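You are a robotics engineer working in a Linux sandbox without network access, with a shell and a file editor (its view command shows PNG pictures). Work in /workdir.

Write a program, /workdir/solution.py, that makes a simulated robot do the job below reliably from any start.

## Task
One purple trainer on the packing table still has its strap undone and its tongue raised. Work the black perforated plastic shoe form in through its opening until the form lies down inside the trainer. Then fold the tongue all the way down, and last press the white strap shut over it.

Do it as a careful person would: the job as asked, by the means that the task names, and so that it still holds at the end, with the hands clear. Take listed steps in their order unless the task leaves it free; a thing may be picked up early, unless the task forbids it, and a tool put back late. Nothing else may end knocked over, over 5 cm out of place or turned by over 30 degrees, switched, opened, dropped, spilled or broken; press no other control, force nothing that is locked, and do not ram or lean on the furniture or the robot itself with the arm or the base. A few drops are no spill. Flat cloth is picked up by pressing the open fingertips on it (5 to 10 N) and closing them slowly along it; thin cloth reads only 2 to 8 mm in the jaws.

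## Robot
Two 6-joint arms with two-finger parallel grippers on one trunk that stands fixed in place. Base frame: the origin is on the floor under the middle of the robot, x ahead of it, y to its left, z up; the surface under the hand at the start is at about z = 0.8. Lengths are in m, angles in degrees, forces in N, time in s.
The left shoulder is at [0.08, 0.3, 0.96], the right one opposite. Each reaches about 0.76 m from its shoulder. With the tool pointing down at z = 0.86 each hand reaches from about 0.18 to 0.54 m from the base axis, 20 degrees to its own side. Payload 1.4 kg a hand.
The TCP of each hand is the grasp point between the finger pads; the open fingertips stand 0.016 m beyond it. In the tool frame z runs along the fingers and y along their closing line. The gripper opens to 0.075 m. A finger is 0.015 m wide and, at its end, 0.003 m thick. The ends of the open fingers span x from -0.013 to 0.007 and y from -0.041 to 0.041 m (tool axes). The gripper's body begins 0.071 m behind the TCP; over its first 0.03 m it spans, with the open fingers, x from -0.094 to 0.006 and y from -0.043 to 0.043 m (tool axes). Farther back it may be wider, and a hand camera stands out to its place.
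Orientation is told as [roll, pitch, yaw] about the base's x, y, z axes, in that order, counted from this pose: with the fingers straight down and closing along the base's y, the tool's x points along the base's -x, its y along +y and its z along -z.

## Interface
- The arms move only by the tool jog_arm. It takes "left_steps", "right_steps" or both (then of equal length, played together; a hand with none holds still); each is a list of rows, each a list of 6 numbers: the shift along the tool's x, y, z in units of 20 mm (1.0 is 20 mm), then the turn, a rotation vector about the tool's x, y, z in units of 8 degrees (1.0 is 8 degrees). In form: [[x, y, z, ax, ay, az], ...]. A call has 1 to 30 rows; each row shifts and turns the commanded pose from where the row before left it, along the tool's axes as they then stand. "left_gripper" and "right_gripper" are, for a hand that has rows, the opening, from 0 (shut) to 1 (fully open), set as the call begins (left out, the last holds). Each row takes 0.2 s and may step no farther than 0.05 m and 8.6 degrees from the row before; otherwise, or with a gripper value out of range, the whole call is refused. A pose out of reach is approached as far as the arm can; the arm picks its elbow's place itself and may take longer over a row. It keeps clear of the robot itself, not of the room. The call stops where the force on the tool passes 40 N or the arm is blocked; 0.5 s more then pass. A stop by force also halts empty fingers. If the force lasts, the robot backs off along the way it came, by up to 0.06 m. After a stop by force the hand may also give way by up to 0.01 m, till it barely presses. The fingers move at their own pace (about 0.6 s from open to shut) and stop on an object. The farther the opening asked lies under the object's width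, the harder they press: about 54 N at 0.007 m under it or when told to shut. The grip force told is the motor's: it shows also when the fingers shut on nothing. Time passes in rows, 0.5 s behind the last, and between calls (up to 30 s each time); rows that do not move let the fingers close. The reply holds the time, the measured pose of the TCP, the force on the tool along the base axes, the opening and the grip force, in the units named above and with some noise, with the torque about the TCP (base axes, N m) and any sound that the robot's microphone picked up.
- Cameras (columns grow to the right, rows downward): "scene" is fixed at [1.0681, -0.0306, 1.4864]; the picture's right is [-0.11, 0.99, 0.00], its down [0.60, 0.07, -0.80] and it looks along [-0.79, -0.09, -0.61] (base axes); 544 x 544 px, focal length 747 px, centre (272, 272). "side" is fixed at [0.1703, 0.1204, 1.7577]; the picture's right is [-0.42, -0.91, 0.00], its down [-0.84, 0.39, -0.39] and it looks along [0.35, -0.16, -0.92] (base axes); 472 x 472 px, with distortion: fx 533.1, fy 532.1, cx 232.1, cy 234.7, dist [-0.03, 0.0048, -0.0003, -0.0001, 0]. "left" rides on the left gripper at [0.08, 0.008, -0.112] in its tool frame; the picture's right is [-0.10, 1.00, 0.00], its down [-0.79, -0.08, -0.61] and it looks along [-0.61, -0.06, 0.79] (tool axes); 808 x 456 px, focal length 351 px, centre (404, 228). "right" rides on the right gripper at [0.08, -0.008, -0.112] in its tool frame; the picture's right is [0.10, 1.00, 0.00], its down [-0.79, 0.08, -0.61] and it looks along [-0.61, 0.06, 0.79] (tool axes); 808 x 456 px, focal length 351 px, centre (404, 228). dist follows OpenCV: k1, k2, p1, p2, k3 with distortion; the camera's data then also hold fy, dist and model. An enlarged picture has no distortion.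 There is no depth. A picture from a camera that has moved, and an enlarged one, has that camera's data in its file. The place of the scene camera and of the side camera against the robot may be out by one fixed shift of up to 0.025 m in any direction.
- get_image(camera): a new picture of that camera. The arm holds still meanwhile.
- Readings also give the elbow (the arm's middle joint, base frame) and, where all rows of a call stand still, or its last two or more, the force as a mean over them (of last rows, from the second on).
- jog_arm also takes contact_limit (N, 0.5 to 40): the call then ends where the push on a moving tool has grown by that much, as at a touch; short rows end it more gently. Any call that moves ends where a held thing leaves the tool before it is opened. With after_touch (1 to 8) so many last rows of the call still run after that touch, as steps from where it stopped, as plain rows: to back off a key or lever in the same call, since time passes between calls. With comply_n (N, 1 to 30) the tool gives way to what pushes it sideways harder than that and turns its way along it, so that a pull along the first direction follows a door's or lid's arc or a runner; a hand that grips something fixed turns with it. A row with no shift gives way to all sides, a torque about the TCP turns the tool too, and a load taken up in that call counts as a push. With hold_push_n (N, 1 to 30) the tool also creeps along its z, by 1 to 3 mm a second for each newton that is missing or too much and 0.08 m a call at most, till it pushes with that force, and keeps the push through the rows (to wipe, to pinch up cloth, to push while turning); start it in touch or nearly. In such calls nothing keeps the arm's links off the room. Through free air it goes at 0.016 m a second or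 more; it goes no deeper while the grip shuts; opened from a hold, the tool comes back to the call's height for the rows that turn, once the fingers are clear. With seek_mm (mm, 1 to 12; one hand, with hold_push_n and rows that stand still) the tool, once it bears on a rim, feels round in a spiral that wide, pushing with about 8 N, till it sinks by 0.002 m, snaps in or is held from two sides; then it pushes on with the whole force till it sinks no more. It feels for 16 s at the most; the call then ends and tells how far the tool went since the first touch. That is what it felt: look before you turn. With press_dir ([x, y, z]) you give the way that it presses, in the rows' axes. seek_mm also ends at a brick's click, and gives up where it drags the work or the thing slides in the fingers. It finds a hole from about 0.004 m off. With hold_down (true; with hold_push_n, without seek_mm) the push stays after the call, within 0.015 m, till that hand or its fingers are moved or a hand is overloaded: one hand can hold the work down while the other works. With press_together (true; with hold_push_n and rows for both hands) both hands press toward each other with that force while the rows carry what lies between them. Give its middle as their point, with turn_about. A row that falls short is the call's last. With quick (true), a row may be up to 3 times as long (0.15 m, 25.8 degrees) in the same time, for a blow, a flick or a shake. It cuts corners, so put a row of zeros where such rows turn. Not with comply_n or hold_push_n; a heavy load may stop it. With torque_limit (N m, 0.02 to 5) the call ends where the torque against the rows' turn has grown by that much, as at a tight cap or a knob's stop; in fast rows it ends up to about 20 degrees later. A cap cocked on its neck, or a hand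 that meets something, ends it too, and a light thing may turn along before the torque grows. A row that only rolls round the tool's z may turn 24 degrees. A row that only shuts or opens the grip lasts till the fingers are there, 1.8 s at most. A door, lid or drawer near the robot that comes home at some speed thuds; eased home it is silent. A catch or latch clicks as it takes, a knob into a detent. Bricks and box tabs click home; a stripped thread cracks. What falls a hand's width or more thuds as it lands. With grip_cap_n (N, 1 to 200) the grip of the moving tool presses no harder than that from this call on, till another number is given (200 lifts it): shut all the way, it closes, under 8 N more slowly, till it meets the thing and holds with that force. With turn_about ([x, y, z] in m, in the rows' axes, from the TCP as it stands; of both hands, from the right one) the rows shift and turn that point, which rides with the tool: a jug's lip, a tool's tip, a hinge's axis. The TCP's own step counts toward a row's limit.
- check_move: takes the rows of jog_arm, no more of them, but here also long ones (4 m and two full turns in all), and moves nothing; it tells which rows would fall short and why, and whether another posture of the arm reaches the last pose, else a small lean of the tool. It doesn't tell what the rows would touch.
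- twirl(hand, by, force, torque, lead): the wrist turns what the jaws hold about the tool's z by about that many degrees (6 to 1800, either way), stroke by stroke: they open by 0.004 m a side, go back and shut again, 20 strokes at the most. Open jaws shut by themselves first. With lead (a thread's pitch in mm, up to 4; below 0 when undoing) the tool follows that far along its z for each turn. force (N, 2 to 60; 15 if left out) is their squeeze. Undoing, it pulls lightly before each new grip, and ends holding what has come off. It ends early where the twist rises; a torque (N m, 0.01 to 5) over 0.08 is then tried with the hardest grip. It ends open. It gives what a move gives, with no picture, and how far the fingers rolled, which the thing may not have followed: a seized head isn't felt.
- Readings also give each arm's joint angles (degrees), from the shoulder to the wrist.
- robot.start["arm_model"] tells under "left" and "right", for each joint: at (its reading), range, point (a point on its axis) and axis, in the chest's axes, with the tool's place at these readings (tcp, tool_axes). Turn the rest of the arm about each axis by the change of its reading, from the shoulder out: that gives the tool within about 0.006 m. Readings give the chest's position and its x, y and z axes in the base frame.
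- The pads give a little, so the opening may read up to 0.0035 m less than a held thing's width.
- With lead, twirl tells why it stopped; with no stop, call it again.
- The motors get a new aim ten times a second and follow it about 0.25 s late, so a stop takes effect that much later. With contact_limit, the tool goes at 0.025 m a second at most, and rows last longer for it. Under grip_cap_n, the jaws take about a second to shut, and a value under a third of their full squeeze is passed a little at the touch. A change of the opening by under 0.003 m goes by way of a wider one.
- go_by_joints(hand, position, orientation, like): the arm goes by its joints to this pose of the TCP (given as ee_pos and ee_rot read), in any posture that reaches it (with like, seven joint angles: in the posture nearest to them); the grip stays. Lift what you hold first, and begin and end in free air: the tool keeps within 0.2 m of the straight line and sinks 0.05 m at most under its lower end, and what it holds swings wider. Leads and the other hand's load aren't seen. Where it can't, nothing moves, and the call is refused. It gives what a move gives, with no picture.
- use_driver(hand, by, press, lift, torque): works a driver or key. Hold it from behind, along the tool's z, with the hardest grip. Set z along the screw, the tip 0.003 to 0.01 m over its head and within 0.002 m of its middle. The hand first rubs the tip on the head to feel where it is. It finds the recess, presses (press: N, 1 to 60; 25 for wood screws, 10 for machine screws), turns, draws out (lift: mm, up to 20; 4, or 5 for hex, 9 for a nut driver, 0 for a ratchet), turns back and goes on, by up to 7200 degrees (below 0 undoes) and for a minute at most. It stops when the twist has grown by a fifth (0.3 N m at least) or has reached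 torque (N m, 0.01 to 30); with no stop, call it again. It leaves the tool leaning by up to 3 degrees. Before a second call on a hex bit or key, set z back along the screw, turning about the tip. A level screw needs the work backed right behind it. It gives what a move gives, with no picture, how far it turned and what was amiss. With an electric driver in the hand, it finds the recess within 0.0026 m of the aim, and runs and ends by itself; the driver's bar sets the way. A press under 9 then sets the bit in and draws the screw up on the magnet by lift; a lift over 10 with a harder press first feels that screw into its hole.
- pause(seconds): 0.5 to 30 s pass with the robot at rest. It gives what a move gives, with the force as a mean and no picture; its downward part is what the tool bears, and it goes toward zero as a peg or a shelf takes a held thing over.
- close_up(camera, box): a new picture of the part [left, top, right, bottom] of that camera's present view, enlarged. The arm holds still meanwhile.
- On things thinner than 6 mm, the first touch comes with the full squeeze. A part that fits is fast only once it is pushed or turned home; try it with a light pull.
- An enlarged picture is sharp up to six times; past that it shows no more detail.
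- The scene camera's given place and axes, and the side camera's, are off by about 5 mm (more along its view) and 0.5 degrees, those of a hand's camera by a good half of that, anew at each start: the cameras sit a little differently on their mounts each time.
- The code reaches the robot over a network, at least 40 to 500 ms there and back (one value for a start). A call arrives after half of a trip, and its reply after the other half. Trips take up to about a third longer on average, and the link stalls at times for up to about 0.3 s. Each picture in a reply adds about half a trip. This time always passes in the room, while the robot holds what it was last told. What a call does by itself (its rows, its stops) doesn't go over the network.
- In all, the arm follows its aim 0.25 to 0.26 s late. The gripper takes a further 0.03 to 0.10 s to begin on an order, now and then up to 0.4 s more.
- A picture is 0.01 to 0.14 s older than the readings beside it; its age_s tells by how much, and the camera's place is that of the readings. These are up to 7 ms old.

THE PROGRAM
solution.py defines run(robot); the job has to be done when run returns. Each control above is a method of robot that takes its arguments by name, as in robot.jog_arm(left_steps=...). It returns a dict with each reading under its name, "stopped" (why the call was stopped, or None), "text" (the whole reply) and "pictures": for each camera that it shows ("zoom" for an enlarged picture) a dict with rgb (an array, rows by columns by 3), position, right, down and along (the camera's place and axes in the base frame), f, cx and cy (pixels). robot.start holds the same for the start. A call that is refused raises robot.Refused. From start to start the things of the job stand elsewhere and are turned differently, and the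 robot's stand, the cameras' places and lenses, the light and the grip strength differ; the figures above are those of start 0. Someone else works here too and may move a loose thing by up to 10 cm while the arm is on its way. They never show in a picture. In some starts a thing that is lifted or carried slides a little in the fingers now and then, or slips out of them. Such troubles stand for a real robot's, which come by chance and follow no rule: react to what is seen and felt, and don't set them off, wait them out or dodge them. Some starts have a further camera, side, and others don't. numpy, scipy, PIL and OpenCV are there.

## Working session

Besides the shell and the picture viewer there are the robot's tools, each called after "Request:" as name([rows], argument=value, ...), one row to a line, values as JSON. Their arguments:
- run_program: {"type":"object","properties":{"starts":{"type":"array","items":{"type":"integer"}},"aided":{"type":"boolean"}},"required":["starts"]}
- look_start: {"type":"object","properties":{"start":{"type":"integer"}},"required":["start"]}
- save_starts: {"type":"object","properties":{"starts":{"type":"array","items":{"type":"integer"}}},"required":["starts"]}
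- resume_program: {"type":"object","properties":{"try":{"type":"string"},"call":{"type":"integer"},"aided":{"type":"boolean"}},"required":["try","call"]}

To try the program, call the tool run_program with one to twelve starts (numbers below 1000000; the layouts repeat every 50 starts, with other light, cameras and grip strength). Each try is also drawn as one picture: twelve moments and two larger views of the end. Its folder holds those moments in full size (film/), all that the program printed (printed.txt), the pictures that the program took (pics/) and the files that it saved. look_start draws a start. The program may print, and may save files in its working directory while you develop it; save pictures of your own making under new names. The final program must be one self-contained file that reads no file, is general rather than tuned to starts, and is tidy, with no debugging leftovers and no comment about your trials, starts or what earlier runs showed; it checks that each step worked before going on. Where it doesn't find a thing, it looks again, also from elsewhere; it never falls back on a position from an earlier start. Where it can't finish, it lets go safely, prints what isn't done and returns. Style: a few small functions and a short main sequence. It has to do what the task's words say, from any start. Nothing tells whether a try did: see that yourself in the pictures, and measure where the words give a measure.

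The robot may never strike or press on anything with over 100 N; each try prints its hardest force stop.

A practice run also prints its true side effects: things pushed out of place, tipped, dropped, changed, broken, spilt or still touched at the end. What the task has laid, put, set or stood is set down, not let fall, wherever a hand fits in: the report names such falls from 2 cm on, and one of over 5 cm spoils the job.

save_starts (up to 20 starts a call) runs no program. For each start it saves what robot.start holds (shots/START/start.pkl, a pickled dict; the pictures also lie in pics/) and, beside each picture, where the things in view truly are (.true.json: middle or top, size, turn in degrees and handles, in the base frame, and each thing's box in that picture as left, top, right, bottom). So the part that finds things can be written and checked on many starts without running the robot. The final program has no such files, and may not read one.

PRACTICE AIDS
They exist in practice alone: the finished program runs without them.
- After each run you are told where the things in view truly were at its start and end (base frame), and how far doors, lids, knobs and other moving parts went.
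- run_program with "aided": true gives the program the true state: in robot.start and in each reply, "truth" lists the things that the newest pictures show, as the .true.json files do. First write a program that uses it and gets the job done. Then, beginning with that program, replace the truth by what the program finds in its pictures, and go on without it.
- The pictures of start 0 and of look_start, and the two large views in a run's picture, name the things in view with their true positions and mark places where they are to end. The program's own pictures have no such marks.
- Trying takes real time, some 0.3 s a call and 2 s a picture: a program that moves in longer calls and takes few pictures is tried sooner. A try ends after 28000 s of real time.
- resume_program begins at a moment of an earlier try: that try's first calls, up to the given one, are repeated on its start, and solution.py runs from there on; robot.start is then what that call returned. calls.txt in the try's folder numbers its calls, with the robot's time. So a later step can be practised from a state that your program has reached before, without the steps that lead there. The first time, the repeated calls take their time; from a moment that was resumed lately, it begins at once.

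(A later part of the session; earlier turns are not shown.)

```bash
cd /workdir && ls && wc -l src/*.py dev/*.py && cat src/a_geom.py src/b_see.py
```

```text
__pycache__
dev
last.sh
lg.sh
mk.sh
mont.py
old
pics
runs
shots
solution.py
src
start0
summ.py
  127 src/a_geom.py
  200 src/b_see.py
  114 src/c_arm.py
   76 src/d_plan.py
  169 src/e_job.py
   14 dev/common.py
   59 dev/dbg.py
   43 dev/e1.py
   17 dev/e10.py
   15 dev/e11.py
   25 dev/e12.py
   19 dev/e13.py
   12 dev/e14.py
   13 dev/e15.py
   54 dev/e2.py
   39 dev/e3.py
   24 dev/e4.py
   10 dev/e5.py
   27 dev/e6.py
   14 dev/e7.py
   40 dev/e8.py
   23 dev/e9.py
   75 dev/fitform.py
   66 dev/fitshoe.py
   32 dev/hook.py
   98 dev/kin.py
   27 dev/lib.py
   23 dev/ortho.py
   17 dev/t1.py
   19 dev/t2.py
   17 dev/t3.py
   16 dev/t4.py
    5 dev/t5.py
   18 dev/t6.py
   15 dev/t7.py
   16 dev/vis.py
 1578 total
"""Put the shoe form into the open trainer, fold its tongue down and press its strap shut."""
import cv2
import numpy as np
from numpy.linalg import inv, norm
from scipy.interpolate import CubicSpline, PchipInterpolator
from scipy.ndimage import gaussian_filter, gaussian_filter1d, maximum_filter
from scipy.spatial.transform import Rotation

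TABLE = 0.8
SIDE = {"left": 1.0, "right": -1.0}


class Unfinished(Exception):
    """A step that cannot be completed."""


# ---------------------------------------------------------------- poses (4 x 4 matrices)

def pose(place=(0, 0, 0), axes=np.eye(3)):
    place, axes = np.asarray(place, float), np.asarray(axes)
    T = np.zeros(np.broadcast_shapes(place.shape[:-1], axes.shape[:-2]) + (4, 4))
    T[..., :3, :3], T[..., :3, 3], T[..., 3, 3] = axes, place, 1
    return T


def shift(x=0.0, y=0.0, z=0.0):
    return pose(np.stack(np.broadcast_arrays(x, y, z), -1))


def spin(vector):
    vector = np.asarray(vector, float)
    axes = Rotation.from_rotvec(vector.reshape(-1, 3), degrees=True).as_matrix()
    return pose(axes=axes.reshape(vector.shape[:-1] + (3, 3)))


def turn(axis, degrees):
    return spin(np.multiply.outer(degrees, np.eye(3)["xyz".index(axis)]))


def apply(T, points):
    points = np.asarray(points, float)
    moved = np.atleast_2d(points) @ np.swapaxes(T[..., :3, :3], -1, -2) + T[..., None, :3, 3]
    return moved if points.ndim > 1 else moved[..., 0, :]


def unit(v):
    return v / (norm(v, axis=-1, keepdims=True) + 1e-12)


def wrap(degrees):
    return (degrees + 180) % 360 - 180


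def yaw_of(T):
    return np.degrees(np.arctan2(-T[..., 0, 1], T[..., 1, 1]))


def on_table(x, y, yaw):
    return shift(x, y, TABLE) @ turn("z", yaw)


def flat(T):
    return on_table(T[0, 3], T[1, 3], yaw_of(T))


def gap(A, B):
    """Shift (m) and rotation vector (degrees), in base axes, that lead from pose A to pose B."""
    return np.r_[B[:3, 3] - A[:3, 3], Rotation.from_matrix(B[:3, :3] @ A[:3, :3].T).as_rotvec(degrees=True)]


def near(A, B, distance, degrees):
    """Whether two poses are this close, seen from above."""
    return norm(A[:2, 3] - B[:2, 3]) < distance and abs(wrap(yaw_of(A) - yaw_of(B))) < degrees


def nudge(T, by):
    return pose(T[:3, 3] + by[:3], (spin(by[3:]) @ T)[:3, :3])


def stepped(poses, step, degrees):
    """The poses, with as many between them as keep each step within these limits."""
    line = [poses[0]]
    for A, B in zip(poses, poses[1:]):
        way = gap(A, B)
        count = int(max(norm(way[:3]) / step, norm(way[3:]) / degrees)) + 1
        line += [nudge(A, way * k / count) for k in range(1, count + 1)]
    return np.array(line)


# ---------------------------------------------------------------- the arm's kinematics

DOWN = np.diag([-1.0, 1.0, -1.0, 1.0])
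UPPER_ARM, FOREARM, WRIST = 0.264, 0.2523, 0.074
WRIST_CENTRE = (-0.0441, 0.0, -0.1662)  # tool frame
JOINT_LOW = np.array([-120, -88, 0, -74.2, -88, -118])
JOINT_HIGH = np.array([120, 118, 161, 101.7, 88, 118])


def shoulder(hand):
    return np.array([0.06, 0.3 * SIDE[hand], 0.96])


def joints(hand, T):
    """Base turn, shoulder, elbow bend, wrist bend, wrist swing and roll for tool poses, and their room to the limits."""
    w = apply(T, WRIST_CENTRE) - shoulder(hand)
    yaw = np.arctan2(w[..., 1], w[..., 0])
    c, s = np.cos(yaw)[..., None], np.sin(yaw)[..., None]
    outward, sideways = c * T[..., 0, :3] + s * T[..., 1, :3], c * T[..., 1, :3] - s * T[..., 0, :3]
    lean = np.arctan2(outward[..., 2], -T[..., 2, 2])
    r = np.hypot(w[..., 0], w[..., 1]) - 0.02 - WRIST * np.sin(lean)
    h = w[..., 2] + WRIST * np.cos(lean)
    bend = np.arccos(np.clip((r * r + h * h - UPPER_ARM ** 2 - FOREARM ** 2) / (2 * UPPER_ARM * FOREARM), -1, 1))
    raised = np.arctan2(r, h) - np.arctan2(FOREARM * np.sin(bend), UPPER_ARM + FOREARM * np.cos(bend))
    q = np.degrees(np.stack([yaw, raised, bend, np.pi - lean - raised - bend, np.arcsin(np.clip(sideways[..., 2], -1, 1)),
                             np.arctan2(-sideways[..., 0], sideways[..., 1])], -1))
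    room = np.minimum(q - JOINT_LOW, JOINT_HIGH - q)
    room[..., 2] = np.minimum(1000 * (UPPER_ARM + FOREARM - np.hypot(r, h)), JOINT_HIGH[2] - q[..., 2])
    return q, room.min(-1)


def tool_poses(hand, q):
    yaw, raised, bend, wrist, swing, roll = np.moveaxis(q, -1, 0)
    return (pose(shoulder(hand)) @ turn("z", yaw) @ shift(x=0.02) @ turn("y", raised) @ shift(z=UPPER_ARM)
            @ turn("y", bend) @ shift(z=FOREARM) @ turn("y", wrist - 180) @ shift(z=-WRIST)
            @ turn("x", swing) @ turn("z", roll) @ DOWN @ inv(pose(WRIST_CENTRE)))


# ---------------------------------------------------------------- shapes (mm; x right, y to the toe, z up from the sole)

COLLAR = [(-27.2, -27.6, 84.9), (-26, -40.3, 80.2), (-24.5, -54, 75), (-21.2, -68.6, 79), (-18.4, -82.1, 85.2),
          (-14.1, -95.6, 91.6), (-7.2, -103.4, 96.7), (0, -105.8, 98.4)]
THROAT = [(27.7, -21.9, 84), (26.5, -8.3, 77.7), (23.1, 5.2, 71.9), (16.5, 18.2, 67.9), (8.1, 25.3, 66.5), (0, 27.5, 67)]
TONGUE = [(22.4, 25.1, 72.1), (25.6, 25.4, 89.9), (27.5, 27, 110.8), (23.6, 32.1, 124.9), (12.5, 42.1, 133), (0, 45.5, 135.3)]
TONGUE_HINGE, TONGUE_RAISED = (0, 0.030, 0.066), 75
FORM_SECTIONS = [(-53.5, 16.1, 36.2), (-35, 21.9, 33.5), (-18, 26.5, 31), (0, 27.5, 27), (18, 27.2, 23),  # y, half width, height
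                 (33.3, 24, 19.3), (43.4, 19, 15.3), (50.5, 10.5, 10.4), (53.5, 3, 2)]


def piping(half, count):
    """Points and tangents along a mirrored curve."""
    knots = np.r_[half, np.multiply(half, [-1, 1, 1])[-2::-1]] / 1000
    curve, at = CubicSpline(np.arange(len(knots)), knots), np.linspace(0, len(knots) - 1, count)
    return curve(at), curve(at, 1)


def form_shell():
    y, width, height = PchipInterpolator(np.arange(9), FORM_SECTIONS)(np.linspace(0, 8, 25)).T[..., None]
    arc = np.linspace(0, np.pi, 21)
    across = np.sign(np.cos(arc)) * abs(np.cos(arc)) ** np.interp(y, [-53, 0], [1, 0.5])
    return np.stack(np.broadcast_arrays(width * across, y, height * np.sin(arc) ** 1.55), -1).reshape(-1, 3) / 1000


PIPINGS = piping(COLLAR, 56), piping(THROAT, 28), piping(TONGUE, 32)
SHELL = form_shell()


def tongue_at(angle):
    return pose(TONGUE_HINGE) @ turn("x", TONGUE_RAISED - angle) @ inv(pose(TONGUE_HINGE))


def flatten(points, eye, centre):
    """The points as a camera at eye that looks at centre would see them."""
    along = unit(centre - eye)
    return ((points - eye) @ np.linalg.svd(along[None])[2][1:].T / ((points - eye) @ along)[:, None]).astype(np.float32)


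def trainer_outline(eye, tongue=TONGUE_RAISED):
    """The edges of the trainer's piping as seen from eye: points, outward directions, and how tint and light fall there."""
    (collar, collar_way), (throat, throat_way), (flap, flap_way) = PIPINGS
    folded = tongue_at(tongue)
    flap, flap_way = apply(folded, flap), flap_way @ folded[:3, :3].T
    line = np.r_[collar, collar, throat, flap]
    part = np.repeat(np.arange(4), [len(collar), len(collar), len(throat), len(flap)])
    out = unit(np.cross(np.r_[collar_way, collar_way, throat_way, flap_way], eye - line))
    out[part == 3] *= np.sign(((flap - flap.mean(0)) * out[part == 3]).sum(1))[:, None]
    padding = np.interp(line[:, 1], [-0.106, -0.1, -0.056, -0.034], [6, 4.7, 4.6, 2.5]) - 2.2 * out[:, 2]
    points = line + np.choose(part, [3.9, -padding, -2.2, 1.5])[:, None] / 1000 * out
    seen = flatten(points, eye, flap.mean(0))
    cover = cv2.convexHull(np.r_[seen[part == 3], flatten(np.array([TONGUE_HINGE]), eye, flap.mean(0))])
    behind = norm(points - eye, axis=1) > norm(flap - eye, axis=1).min()
    clear = (part == 3) | ~behind | [cv2.pointPolygonTest(cover, spot.tolist(), False) < 0 for spot in seen]
    clear |= apply(inv(folded), eye)[1] < 0.025
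    return points[clear], out[clear], np.array([(0.8, 0.6), (0.2, -0.8), (0.2, -0.8), (0.8, 0.6)])[part[clear]]


def form_outline(eye, count=72):
    """The form's silhouette as seen from eye: points, and directions away from it."""
    seen = flatten(SHELL, eye, SHELL.mean(0))
    corners = cv2.convexHull(seen, returnPoints=False)[:, 0]
    corners = np.r_[corners, corners[0]]
    length = np.r_[0, np.cumsum(norm(np.diff(seen[corners], axis=0), axis=1))]
    at = np.linspace(0, length[-1], count, endpoint=False)
    line = np.stack([np.interp(at, length, c) for c in SHELL[corners].T], -1)
    out = unit(np.cross(np.diff(SHELL[corners], axis=0)[np.searchsorted(length, at, "right") - 1], eye - line))
    return line, out * np.sign(((line - SHELL.mean(0)) * out).sum(1))[:, None], np.ones((count, 1))


# ---------------------------------------------------------------- seeing

LEVEL = np.array([0.01, 0.01, 0.002, 0.5, 0.5, 8])
LOOSE = np.array([0.01, 0.01, 0.01, 3, 3, 5])


class View:
    """One picture with its camera's data."""

    def __init__(self, picture):
        self.rgb = picture["rgb"].astype(np.float32)
        self.camera = pose(picture["position"], np.c_[picture["right"], picture["down"], picture["along"]])
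        self.f, self.centre = picture["f"], np.array([picture["cx"], picture["cy"]]) - 0.5
        self.hidden = np.zeros(self.rgb.shape[:2], np.uint8)

    def pixels(self, T, points):
        seen = apply(inv(self.camera) @ T, points)
        return self.f * seen[..., :2] / np.maximum(seen[..., 2:], 0.005) + self.centre

    def eye(self, T):
        return apply(inv(T), self.camera[:3, 3])

    def scale(self, T):
        """Pixels to the metre at T."""
        return self.f / max(apply(inv(self.camera), T[:3, 3])[2], 0.05)

    def hide(self, T, points, margin=7):
        hull = cv2.convexHull(self.pixels(T, points).round().astype(np.int32))
        cv2.fillPoly(self.hidden, [hull], 1)
        cv2.polylines(self.hidden, [hull], True, 1, 2 * margin)

    def purple(self):
        """Purple tint and lightness."""
        smooth = cv2.GaussianBlur(self.rgb, (0, 0), 0.8)
        tint = np.clip(np.log(smooth + 12) @ np.float32([0.5, -1, 0.5]), 0.02, 0.22) / 0.2
        return np.where(self.hidden, np.nan, [tint, 2 * np.log(smooth[..., 1] + 60)])

    def black(self, T):
        """Darkness, with light spots of the size of the form's holes at T filled in."""
        size = int(0.008 * self.scale(T)) | 1
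        light = cv2.GaussianBlur(self.rgb.max(2), (0, 0), 0.7)
        light = cv2.morphologyEx(light, cv2.MORPH_OPEN, cv2.getStructuringElement(cv2.MORPH_ELLIPSE, (size, size)))
        return np.where(self.hidden, np.nan, [-2 * np.log(light + 60)])

    def drawn(self, outline, T):
        points, out, falls = outline(self.eye(T))
        at = self.pixels(T, points)
        return points, at, unit(self.pixels(T, points + 1e-4 * out) - at), falls.T


def sample(shade, spots):
    return np.array([cv2.remap(layer, spots.astype(np.float32), None, cv2.INTER_LINEAR, borderValue=np.nan) for layer in shade])


def slide(view, shade, outline, T, reach):
    """Slide the outline over the picture by up to reach (m); the best score, and the pose that goes with it."""
    points, at, out, falls = view.drawn(outline, T)
    step = max(1.0, 0.002 * view.scale(T))
    count = int(reach * view.scale(T) / step)
    offsets = step * np.mgrid[-count:count + 1, -count:count + 1].T.reshape(-1, 1, 2)
    inside, outside = (sample(shade, at + side * step * out + offsets) for side in (-1.2, 1.2))
    scores = np.nan_to_num(np.minimum(np.maximum(falls[:, None] * (inside - outside), 0).sum(0) / 0.6, 1), nan=0.2).mean(1)
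    middle = apply(T, points.mean(0))
    spot = view.pixels(T, points.mean(0)) + offsets[scores.argmax(), 0]
    ray = view.camera[:3, :3] @ np.r_[(spot - view.centre) / view.f, 1]
    found = view.camera[:3, 3] + ray * (middle[2] - view.camera[2, 3]) / min(ray[2], -0.1)
    return scores.max(), pose(found - middle) @ T


def edges(shade, at, out, falls, reach):
    """Offset (px) and strength of the steepest fall in shade near each outline point; NaN where it is hidden."""
    steps = np.arange(-reach - 3, reach + 3.1, 0.5)
    profile = sample(shade, at[:, None] + steps[:, None] * out[:, None])
    fall = np.nan_to_num(np.maximum(-8 * falls[..., None] * gaussian_filter1d(profile, 2.0, order=1), 0).sum(0))
    best = (fall * np.exp(-0.5 * (steps / reach) ** 2))[:, 1:-1].argmax(1) + 1
    a, b, c = (fall[np.arange(len(at)), best + k] for k in (-1, 0, 1))
    offset = steps[best] + 0.5 * np.clip(0.5 * (a - c) / (a - 2 * b + c - 1e-9), -1, 1)
    return offset, b + 0 * profile[0, :, len(steps) // 2]


def snap(view, shade, outline, T, prior, spread):
    """Pull the outline onto the picture's edges; the share of it that lies on an edge, and the pose.

    spread tells how far the pose may differ from prior: x, y, z in m, then turns about them in degrees.
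    """
    probes = np.diag([1e-4] * 3 + [1e-2] * 3)
    for width in (0.005, 0.004, 0.003, 0.003, 0.002, 0.002, 0.0015, 0.0015):
        reach = max(2.0, width * view.scale(T))
        points, at, out, falls = view.drawn(outline, T)
        offset, strength = edges(shade, at, out, falls, reach)
        trust = np.clip((np.nan_to_num(strength) - 0.1) / 0.4, 0, 1)
        slopes = np.stack([((view.pixels(nudge(T, p), points) - at) * out).sum(1) / p.sum() for p in probes], 1) * spread
        change = np.zeros(6)
        for _ in range(4):
            weight = trust / (1 + ((offset - slopes @ change) / (0.3 * reach)) ** 2) / 4
            change = np.linalg.solve(slopes.T * weight @ slopes + np.eye(6), slopes.T * weight @ offset + gap(T, prior) / spread)
        T = nudge(T, change * spread)
    hits = (abs(offset - slopes @ change) < 0.6 * reach) & (trust > 0.1)
    return hits.sum() / max(np.isfinite(strength).sum(), 0.4 * len(at)), T



def blobs(view, layer, height, count=5):
    """The places on the table's front part where this layer stands out most from what is round it."""
    x, y = np.mgrid[0.33:0.76:0.005, -0.48:0.4:0.005]
    top = sample([layer], view.pixels(np.eye(4), np.stack([x, y, 0 * x + TABLE + height], -1)))[0]
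    seen = np.isfinite(top) * 1.0
    near, wide = (gaussian_filter(np.nan_to_num(top), s) / (gaussian_filter(seen, s) + 1e-9) for s in (3.5, 9))
    peaks = (near - wide) * seen
    peaks *= peaks == maximum_filter(peaks, 21)
    return [(x.flat[k], y.flat[k]) for k in np.argsort(-peaks, None)[:count] if peaks.flat[k] > 0.03]


def fit(view, thing, guesses, reach, spread):
    """The thing's best pose near one of the guesses, and the share of its outline that the picture bears out."""
    shade = thing.shade(view, guesses[0])
    for reach, keep in ((reach, 9), (0.008, 4)):
        scored = sorted((slide(view, shade, thing.outline, T, reach) for T in guesses), key=lambda found: -found[0])
        guesses = [T for _, T in scored[:keep]]
    return max((snap(view, shade, thing.outline, T, T, spread) for T in guesses), key=lambda found: found[0])


def search(view, thing):
    """Look for the thing anywhere in the picture, lying in any way."""
    spots = blobs(view, thing.shade(view, on_table(0.55, 0, 0))[0], thing.middle[2])
    guesses = [on_table(x, y, yaw) @ shift(y=-thing.middle[1]) @ rest
               for x, y in spots for yaw in range(0, 360, 12) for rest in thing.rests]
    return fit(view, thing, guesses, 0.03, LEVEL) if guesses else (0, None)
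```

```bash
cd /workdir && cat src/c_arm.py src/d_plan.py
```

```text
# ---------------------------------------------------------------- moving

FINGER = np.array([(-9, 0, 16), (6, 0, 16), (6, 3, 16), (-9, 3, 16), (6, 8, -12), (6, 0, -58), (6, 25, -52),
                   (-94, 0, -48), (-94, 25, -52)]) / 1000  # tool frame, y counted from the pad
RAIL = np.array([(x, y, z) for x in (-0.094, 0.006) for y in (-0.063, 0.063) for z in (-0.058, -0.1)])
HAND = np.r_[[(x, y * (21 - z / 4), z) for z in range(-48, 17, 8) for x in np.linspace(6, z - 26, 6) for y in (-1, 0, 1)],
             np.mgrid[-94:7:10, -45:46:15, -152:-51:20].reshape(3, -1).T,  # body
             np.mgrid[10:101:15, -24:25:16, -135:-99:35].reshape(3, -1).T] / 1000  # camera
FINGERTIPS = (-0.002, 0, 0.016)
CLEAR = TABLE + 0.2
FRICTION_LAG = np.array([0.2, 0.62, 0.33, 0.28, 0.25, 0.24])  # degrees by which each joint trails its command
GRAVITY_LAG = np.array([0, -0.15, 0, 0, 0, 0])
OPEN = 0.075


class Arm:
    """One arm: at is the pose that it reads, aim the pose last asked of it and sent the command that went with that."""

    def __init__(self, robot, hand):
        self.robot, self.hand = robot, hand
        self.read(robot.start)
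        self.aim = self.sent = self.at
        self.camera = inv(self.at) @ View(robot.start["pictures"][hand]).camera

    def read(self, reply):
        axes = Rotation.from_euler("xyz", reply[self.hand + "_ee_rot"], degrees=True).as_matrix()
        self.at = pose(reply[self.hand + "_ee_pos"], axes) @ DOWN
        self.width = reply[self.hand + "_gripper_width"]
        self.force = np.array(reply[self.hand + "_contact_force"])
        self.reply = reply

    def send(self, rows, grip, **options):
        """Play the rows; False if the arm was stopped on the way."""
        if grip is not None:
            options[self.hand + "_gripper"] = float(np.clip(grip / OPEN, 0, 1))
        for first in range(0, len(rows), 30):
            self.read(self.robot.jog_arm(**{self.hand + "_steps": rows[first:first + 30].tolist()}, **options))
            if self.reply["stopped"]:
                self.aim = self.sent = self.at
                return False
        return True

    def posture(self, T):
        """The joint angles for T, with the fingers leaning outward by as little as the reach demands."""
        across = unit(np.cross(T[:3, 3] - shoulder(self.hand), (0, 0, 1)))
        q, room = joints(self.hand, pose(T[:3, 3], (spin(np.outer(np.arange(25), across)) @ T)[:, :3, :3]))
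        if room.max() < 0:
            raise Unfinished("a place is out of the arm's reach")
        return q[np.argmax(room >= min(2, room.max()))]

    def follow(self, poses, grip=None, step=0.035, friction=FRICTION_LAG, **options):
        """Go through the poses in straight lines, each joint led by as much as it trails."""
        q = [joints(self.hand, self.at)[0]] + [self.posture(T) for T in stepped([self.at, *poses], step, 6.5)[1:]]
        heading, line = np.zeros(6), [self.sent]
        for before, after in zip(q, q[1:]):
            heading = np.clip(heading + (after - before) / 0.12, -1, 1)
            line.append(tool_poses(self.hand, np.clip(after + heading * friction + GRAVITY_LAG, JOINT_LOW, JOINT_HIGH)))
        self.aim, self.sent = tool_poses(self.hand, q[-1]), line[-1]
        line = stepped(line, 0.049, 8.5)
        return self.send(np.array([gap(np.eye(4), T) for T in inv(line[:-1]) @ line[1:]]) / ([0.02] * 3 + [8] * 3), grip, **options)

    def reach(self, T, grip=None, step=0.035):
        """Go straight to T, and correct by the friction that the joints have shown."""
        if self.follow([T], grip, step) and norm(gap(self.at, T)[:3]) > 0.0015:
            lag = abs(joints(self.hand, self.sent)[0] - joints(self.hand, self.at)[0] - GRAVITY_LAG)
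            self.follow([T], friction=np.clip(lag, 0.6 * FRICTION_LAG, 2 * FRICTION_LAG))

    def travel(self, T, grip=None, pace=6):
        """Go up, across above everything on the table, and down to T."""
        here, there = joints(self.hand, self.at)[0], self.posture(T)
        q = np.linspace(here, there, int(norm(there - here) / 15) + 2)
        for _ in range(4):
            q[:, 1] -= 110 * np.maximum(CLEAR - apply(tool_poses(self.hand, q), HAND)[..., 2].min(1), 0)
        q = np.r_[[here], q, [there]]
        length = np.r_[0, np.cumsum(norm(np.diff(q, axis=0) * [2, 2, 2, 1, 1, 1], axis=1))]
        at = np.linspace(0, length[-1], int(length[-1] / pace) + 2)[1:]
        return self.follow(tool_poses(self.hand, np.stack([np.interp(at, length, c) for c in q.T], -1)), grip)

    def above(self, T, height):
        """T, lifted by about this height by the shoulder alone."""
        return tool_poses(self.hand, self.posture(T) - [0, 115 * height, 0, 0, 0, 0])

    def grip(self, width, **options):
        self.send(np.zeros((2, 6)), width, **options)
        self.send(np.zeros((2, 6)), None)

    def tips(self, T):
        """Where the fingertips are in the frame T (mm)."""
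        return 1000 * apply(inv(T) @ self.at, FINGERTIPS)

    def look(self):
        view = View(self.robot.get_image(camera=self.hand)["pictures"][self.hand])
        self.at = view.camera @ inv(self.camera)
        for side in (-1, 1):
            view.hide(self.at, (FINGER + [0, self.width / 2, 0]) * [1, side, 1])
        view.hide(self.at, RAIL)
        return view

    def park(self, outward=40):
        """Fold back, high up, with the camera looking out over the table."""
        T = tool_poses(self.hand, np.array([outward * SIDE[self.hand], -18, 95, 78, 0, 0]))
        if norm(gap(self.at, T)[:3]) > 0.03:
            self.travel(T)


def tool(x, y, z, lean=0, about=180, tilt=0):
    """A tool pose in a thing's frame, with the fingertips at x, y, z (mm) and closing across the thing.

    The fingers lean away from the hand's camera, which is at the thing's back (about 0) or front (180); tilt is sideways.
    """
    return (shift(x / 1000, y / 1000, z / 1000) @ turn("z", about) @ turn("y", tilt) @ turn("x", lean)
            @ turn("z", 90) @ DOWN @ inv(pose(FINGERTIPS)))


# ---------------------------------------------------------------- the two things

class Form:
    name, middle = "shoe form", (0, 0, 0.015)
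    rests = np.eye(4), shift(z=0.009) @ turn("x", -11) @ turn("y", 180) @ shift(z=-0.018)  # upright, on its back
    hub = on_table(0.51, 0.05, 0)
    jaws, held = 0.072, (0.046, 0.058)
    pose = None

    def shade(self, view, T):
        return view.black(T)

    def outline(self, eye):
        return form_outline(eye)

    def grips(self):
        """Grips across the widest part, and what each costs."""
        lean, about, tilt = np.mgrid[-20:41:10, 0:181:180, -20:21:5].reshape(3, -1)
        height = 8 * abs(np.sin(np.radians(lean))) + 36 * abs(np.sin(np.radians(tilt)))
        return tool(0, 3, height, lean, about, tilt), (lean / 30) ** 2 + (tilt / 5) ** 2

    def close_on(self, arm, T):
        """The sides slope, so only a light grip with the fingertips down on the table holds."""
        arm.follow([arm.above(T, 0.018), T, shift(z=-0.012) @ T], step=0.005)
        arm.follow([shift(z=arm.at[2, 3] - T[2, 3] - 0.002) @ T])
        arm.grip(0, grip_cap_n=8)


class Trainer:
    name, middle = "trainer", (0, -0.03, 0.07)
    rests = (np.eye(4),)
    hub = on_table(0.51, -0.25, 0)
    jaws, held = 0.032, (0.003, 0.022)
    raised_parts = (((-32, 24, 0), (32, 58, 130)), ((-96, -16, 60), (-58, 22, 182)))  # boxes round tongue and strap (mm)
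    pose = home = None
    tongue, strap_shut = TONGUE_RAISED, False

    def shade(self, view, T):
        return view.purple()

    def outline(self, eye):
        return trainer_outline(eye, self.tongue)

    def grips(self):
        """Pinches of the collar at either side or at the heel, and what each costs."""
        lean, about, askew, at = np.mgrid[0:51:10, 0:181:180, -15:16:5, 0:3].reshape(4, -1)
        x, y, z, facing, slope, dislike = np.array([(-26, -60, 63, 6, 12, 0), (0, -99, 82, 90, 0, 6), (26, -60, 63, 174, 12, 0)])[at].T
        grips = tool(x, y, z, lean, about + facing, askew + np.where(about, -slope, slope))
        hand = 1000 * apply(grips, HAND)
        touches = np.any([((hand > low) & (hand < high)).all(-1).any(-1) for low, high in self.raised_parts], 0)
        free = self.strap_shut | (~touches & ((lean < 45) | (at == 1)))
        return grips[free], (((lean - 20) / 15) ** 2 + (askew / 7) ** 2 + dislike)[free]

    def close_on(self, arm, T):
        arm.follow([arm.above(T, 0.02), shift(z=-0.003) @ T], step=0.006)
        arm.grip(0, grip_cap_n=15)
        if self.home is None:
            self.home = flat(self.pose)


def plan_slide(hand, start, goal, hub, grips, cost):
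    """The price, grip and path that get a thing farthest from start toward goal; it is turned, or left for a new grip, at hub."""
    plans = []
    spare = wrap(yaw_of(goal) - yaw_of(start))
    for angle in (spare, spare - np.copysign(360, spare)):
        stops = [start, *on_table(hub[0, 3], hub[1, 3], yaw_of(start) + np.linspace(0, angle, 4))]
        path = stepped([*stops, goal], 0.015, 6)
        room = joints(hand, path @ grips[:, None])[1]
        good = np.cumprod(room > 8, 1)
        if not near(start, stops[-1], 0.04, 20):
            good[:, len(stepped(stops, 0.015, 6)):] *= good[:, -1:]
        price = 100 * (len(path) - good.sum(1)) + cost + len(path) / 20 + 20 / np.where(good, room, 99).min(1)
        plans += [(price[k], grips[k], path[:good[k].sum()]) for k in np.flatnonzero(good[:, 2])]
    return min(plans, key=lambda plan: plan[0], default=(np.inf, None, None))
```

```bash
cd /workdir && cat src/e_job.py dev/hook.py dev/dbg.py mk.sh lg.sh last.sh
```

```text
# ---------------------------------------------------------------- finding things and sliding them about

class Cell:
    """The robot's arms and what is known of the two things."""

    def __init__(self, robot):
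        self.robot = robot
        self.left, self.right = Arm(robot, "left"), Arm(robot, "right")
        self.form, self.trainer = Form(), Trainer()

    def park(self, but=None):
        for arm in (self.left, self.right):
            if arm is not but:
                arm.park()

    def views(self):
        """Pictures of the table from one place after another."""
        self.park()
        for camera in ("side", "scene"):
            if camera in self.robot.start["pictures"]:
                yield View(self.robot.get_image(camera=camera)["pictures"][camera])
        for arm, outward in ((self.right, 0), (self.right, -35), (self.left, -10), (self.left, -45)):
            self.park(but=arm)
            arm.park(outward)
            yield arm.look()


def find(cell, thing):
    for view in cell.views():
        share, T = search(view, thing)
        if share > 0.62:
            thing.pose = T
            return
    raise Unfinished(f"the {thing.name} is nowhere to be seen")


def look_at(arm, thing, view=None, enough=0.5):
    """Correct the thing's pose by the hand's camera, which also takes out the hand's own error."""
    guesses = [shift(z=z) @ nudge(thing.pose, np.r_[0, 0, 0, 0, 0, yaw]) for z in (0, -0.012, 0.012) for yaw in (0, -10, 10)]
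    share, T = fit(view or arm.look(), thing, guesses, 0.035, LOOSE)
    thing.pose = T if share > enough else None
    if thing.pose is None:
        raise Unfinished(f"the {thing.name} is not where it was")


def grasp(arm, thing, grip):
    arm.travel(arm.above(thing.pose @ grip, 0.06), thing.jaws)
    look_at(arm, thing)
    arm.reach(arm.above(thing.pose @ grip, 0.035))
    look_at(arm, thing)
    thing.close_on(arm, thing.pose @ grip)
    if not thing.held[0] < arm.width < thing.held[1]:
        raise Unfinished(f"the fingers missed the {thing.name}")


def bring(cell, thing, goals, distance, degrees):
    """Slide the thing over the table to one of the goals."""
    if thing.pose is None:
        find(cell, thing)
    for _ in range(5):
        if any(near(thing.pose, goal, distance, degrees) for goal in goals):
            return
        plans = [(*plan_slide(arm.hand, flat(thing.pose), goal, thing.hub, *thing.grips()), arm)
                 for arm in (cell.left, cell.right) for goal in goals]
        _, grip, path, arm = min(plans, key=lambda plan: plan[0])
        if grip is None:
            raise Unfinished(f"the {thing.name} is out of reach")
        cell.park(but=arm)
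        grasp(arm, thing, grip)
        held, hold = inv(arm.at) @ thing.pose, inv(flat(thing.pose)) @ arm.at
        arm.follow([*(shift(z=0.003) @ path @ hold), path[-1] @ hold], step=0.02)
        thing.pose = arm.at @ held
        arm.grip(thing.jaws)
        arm.follow([arm.above(arm.at, 0.05)], step=0.01)
        look_at(arm, thing)
    raise Unfinished(f"the {thing.name} does not get to its place")


# ---------------------------------------------------------------- the job

WORK_PLACE = on_table(0.495, -0.32, 10)  # side-on to the right arm, whose wrist then swings along the trainer
PICK_PLACES = on_table(0.495, -0.015, np.array([14, -128]))
CARRY_GRIP = tool(0, 0, 4, -35)  # the fingers' sloped edges lie along the form's rim

# Fingertip paths in the trainer's frame: x, y, z (mm) and the fingers' lean toward the heel.
VIEWPOINT = (0, -35, 165, 20)
ENTRY = [(0, -56, 130, 25), (0, -43, 102, 25), (0, -37, 88, 22), (0, -32, 76, 17), (0, -25, 64, 10), (0, -19, 50, 4)]
TONGUE_SWEEP = [(0, 72, 165, 12), (0, 72, 118, 10), (0, 25, 118, 10), (0, 5, 110, 10), (0, -9, 98, 10), (0, -12, 70, 10)]
STRAP_SWEEP = [(-20, -45, 200, 20), (-120, 3, 200, 20), (-115, 3, 125, 20), (-50, 3, 125, 20), (-30, 3, 120, 20),
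               (-10, 3, 110, 20), (5, 3, 100, 20), (12, 3, 90, 20), (14, 3, 62, 20)]


def trace(cell, points, grip=None, step=0.006):
    if not cell.right.follow([cell.trainer.pose @ tool(*point) for point in points], grip, step):
        raise Unfinished("the arm was stopped: " + cell.right.reply["stopped"])


def ready_trainer(cell):
    """Have the trainer at the work place, and the right hand looking down on it."""
    bring(cell, cell.trainer, [WORK_PLACE], 0.025, 12)
    cell.park(but=cell.right)
    cell.right.travel(cell.trainer.pose @ tool(*VIEWPOINT), OPEN)
    look_at(cell.right, cell.trainer)
    if not near(cell.trainer.pose, WORK_PLACE, 0.04, 18):
        raise Unfinished("the trainer is not at the work place")


def insert_form(cell):
    arm, form, trainer = cell.right, cell.form, cell.trainer
    ready_trainer(cell)
    bring(cell, form, PICK_PLACES, 0.02, 8)
    cell.park(but=arm)
    grasp(arm, form, CARRY_GRIP)
    form.pose = None
    if not arm.travel(trainer.pose @ tool(*VIEWPOINT), pace=4) or arm.width < form.held[0]:
        raise Unfinished("the shoe form slipped from the fingers")
    view = arm.look()
    view.hide(arm.at @ inv(CARRY_GRIP), SHELL)
    look_at(arm, trainer, view, 0.4)
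    arm.reach(trainer.pose @ tool(*ENTRY[0]))
    trace(cell, ENTRY[1:], step=0.003)
    arm.grip(arm.width + 0.005)
    trace(cell, [(0, -22, 74, 5)])
    arm.grip(0.02)
    trace(cell, [(0, -30, 110, 10)])


def fold_tongue(cell):
    ready_trainer(cell)
    trace(cell, TONGUE_SWEEP, 0.02)
    cell.trainer.tongue = 0
    trace(cell, [(0, -12, 120, 10)])


def press_strap(cell):
    ready_trainer(cell)
    trace(cell, STRAP_SWEEP[:3], 0, 0.02)
    trace(cell, STRAP_SWEEP[3:])
    cell.trainer.strap_shut = True
    trace(cell, [(14, 3, 130, 20)])


def put_trainer_back(cell):
    if cell.trainer.home is not None:
        bring(cell, cell.trainer, [cell.trainer.home], 0.02, 12)


def attempt(step, cell, tries=4):
    """Do the step; after a mishap let go, back off and begin it anew."""
    for _ in range(tries):
        try:
            step(cell)
            return True
        except Unfinished as mishap:
            print(f"{step.__name__}: {mishap}")
            for arm in (cell.left, cell.right):
                arm.grip(arm.width + 0.015)
            cell.park()
    return False


def run(robot):
    cell = Cell(robot)
    steps = [insert_form, fold_tongue, press_strap, put_trainer_back]
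    while steps and attempt(steps[0], cell):
        steps.pop(0)
    cell.park()
    if steps:
        print("Not done:", ", ".join(step.__name__ for step in steps))

# ---- debug hooks
_last={}
print0=print
import builtins
def P(*a): builtins.print(*a, file=_log, flush=True)
def print(*a): P('!!',*a); builtins.print(*a)
_send=Arm.send
import sys
def _send2(self,rows,grip,**o):
    ok=_send(self,rows,grip,**o); _last['r']=self.reply
    f=sys._getframe(1); names=[]
    while f and len(names)<3: names.append(f.f_code.co_name); f=f.f_back
    if 'park' in names and ok: return ok
    if names[0]=='grip' and grip is not None: return ok
    st=state(self.reply); 
    if st!=_last.get('st') or not ok or names[0]=='grip' or 'trace' in names:
        c=_last.get('cell'); tip=self.tips(c.trainer.pose).round() if 'trace' in names and c.trainer.pose is not None else mm(gap(self.aim,self.at))[:3]
        P('%.0fs'%self.reply['time_s'],self.hand[0],'<'.join(n for n in names if n!='follow'),tip,'w%.0f'%(self.width*1e3),'F%.0f'%self.force[2],(self.reply['stopped'] or '')[:70],'|',st if st!=_last.get('st') else '')
    _last['st']=st
    return ok
Arm.send=_send2
_fit=fit
def fit(view,thing,guesses,reach,spread):
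    s,T=_fit(view,thing,guesses,reach,spread)
    t=truth(_last.get('r',{}),'form' if 'form' in thing.name else 'right trainer')
    P('   see',thing.name,'%.2f'%s,mm(gap(tpose(t),T)) if t else (T[:3,3].round(3),yaw_of(T).round(),T[2,2].round(2)))
    save(draw(view,thing.outline,T),thing.name[-4:]); return s,T
_init=Cell.__init__
def _init2(self,robot):
    arms(robot); _init(self,robot); _last['cell']=self
Cell.__init__=_init2
import pickle, time
_log = open('log.txt', 'w')
np.set_printoptions(suppress=True, linewidth=200, precision=3)
def P(*a): print(*a, file=_log, flush=True)
def mm(g): return (g*[1000,1000,1000,1,1,1]).round(1)
def truth(r, name):
    ts = [t for t in r.get('truth',[]) if name in t['name']]
    if len(ts)>1:
        s=[t for t in r['truth'] if 'right trainer' in t['name']]
        if s: ts.sort(key=lambda t:norm(np.subtract(t['centre'],s[0]['centre'])))
    return ts[0] if ts else None
def tpose(t): return on_table(t['centre'][0],t['centre'][1],t['yaw'])
def state(r):
    s,f,t,st=[truth(r,n) for n in ('right trainer','form','tongue','loop strap')]
    o=''
    if s: o+='shoe %s %s t%s'%(s['centre'],s['yaw'],s['tilt'])
    if f and s: o+=' form %s y%.0f t%s %s'%((apply(inv(tpose(s)),f['centre'])*1000).round(),wrap(f['yaw']-s['yaw']),f['tilt'],f['foot_top_z'])
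    elif f: o+=' formW %s y%s t%s'%(f['centre'],f['yaw'],f['tilt'])
    for n,k in (('tongue','tg'),('loop strap','st'),('strap end','se'),('outer side','co'),('inner side','ci')):
        t=truth(r,n)
        if t and abs(t['now']-{'tg':75,'st':88,'se':70.4}.get(k,0))>.3: o+=' %s %s'%(k,t['now'])
    return o
_n=[0]
def zoom(robot,c,cam='scene',rad=.16,name=''):
    if cam not in robot.start['pictures']: return None
    v=View(robot.start['pictures'][cam]); T=pose(c); u=v.pixels(T,[0,0,0]); n=v.rgb.shape[0]; w=min(n,int(2*rad*v.scale(T)))
    a=np.clip(u-w/2,0,n-w).astype(int)
    r=robot.close_up(camera=cam,box=[int(a[0]),int(a[1]),int(a[0])+w,int(a[1])+w])
    save(r['pictures']['zoom']['rgb'],cam+name); return r
def save(im,name=''):
    _n[0]+=1; cv2.imwrite('d%02d_%s.png'%(_n[0],name),np.asarray(im).astype(np.uint8)[...,::-1])
def draw(view,outline,T,im=None,col=(255,0,0)):
    if im is None:
        im=view.rgb.astype(np.uint8).copy(); im[view.hidden>0,2]=120
    for u in view.drawn(outline,T)[1]: cv2.circle(im,tuple(np.clip(u,-999,2000).round().astype(int).tolist()),1,col,-1)
    return im

def rep(a,n):
    P('%.0fs'%a.reply['time_s'],n,'lag',mm(gap(a.aim,a.at))[:3],'w',a.width,'F',a.force.round(),(a.reply['stopped'] or '')[:70],'|',state(a.reply))
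def seeform(a,F,F0=None):
    v=a.look(); sh=v.black(F); s,F1=slide(v,sh,form_outline,F,.03); b,F2=snap(v,sh,form_outline,F1,F,np.array([.01,.01,.01,3,3,3]))
    P('form %.2f %.2f'%(s,b),mm(gap(F if F0 is None else F0,F2))); save(draw(v,form_outline,F2),'f'); return F2
def seeshoe(a,S,S0=None,G=None,tongue=75):
    v=a.look(); ol=lambda e:trainer_outline(e,tongue)
    if G is not None: v.hide(a.at@inv(G),SHELL)
    sh=v.purple(); s,S1=slide(v,sh,ol,S,.03); b,S2=snap(v,sh,ol,S1,S,np.array([.01,.01,.01,3,3,3]))
    P('shoe %.2f %.2f'%(s,b),mm(gap(S if S0 is None else S0,S2))); save(draw(v,ol,S2),'s'); return S2
def seeheld(a,G):
    v=a.look(); H=a.at@inv(G); b,H=snap(v,v.black(H),form_outline,H,H,np.array([.005,.005,.005,5,5,5])); save(draw(v,form_outline,H),'h'); P('held',b,mm(gap(G,inv(H)@a.at)))
def go(a,T,**k):
    a.reach(T,**k)
def arms(robot):
    s=robot.start
    for c in ('scene','side','left','right'):
        try:
            if c not in s['pictures']: s['pictures'].update(robot.get_image(camera=c)['pictures'])
        except robot.Refused: pass
    return Arm(robot,'left'),Arm(robot,'right')
def mv(a,T,**k): return a.follow([T],**k)
#!/bin/bash
cat /workdir/src/*.py /workdir/dev/dbg.py "$@" > /workdir/solution.py
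python3 -m py_compile /workdir/solution.py
#!/bin/bash
# lg.sh run start
sed 's/ t0 / /g; s/\[0.799, 0.83[67]\]//; s/<close_on//; s/<insert_form//; s/<attempt//; s/<ready_trainer//; s/<put_trainer_back//; s/stopped in row [0-9]* (\w* hand)//; s/; the comma.*|/|/; s/  */ /g; s/\. / /g; s/\.\]/]/g; s/ se [-0-9.]*//; s/shoe form/form/' /workdir/runs/$1_start$2/log.txt
#!/bin/bash
d=$(ls -d /workdir/runs/* | tail -1); cat $d/log.txt | sed 's/array//g'; f=$(ls $d/d*.png 2>/dev/null| tail -${1:-14}); [ -n "$f" ] && cd /workdir && python3 mont.py pics/a.png 7 250 266 $(echo $f | sed 's#/workdir/##g')
```

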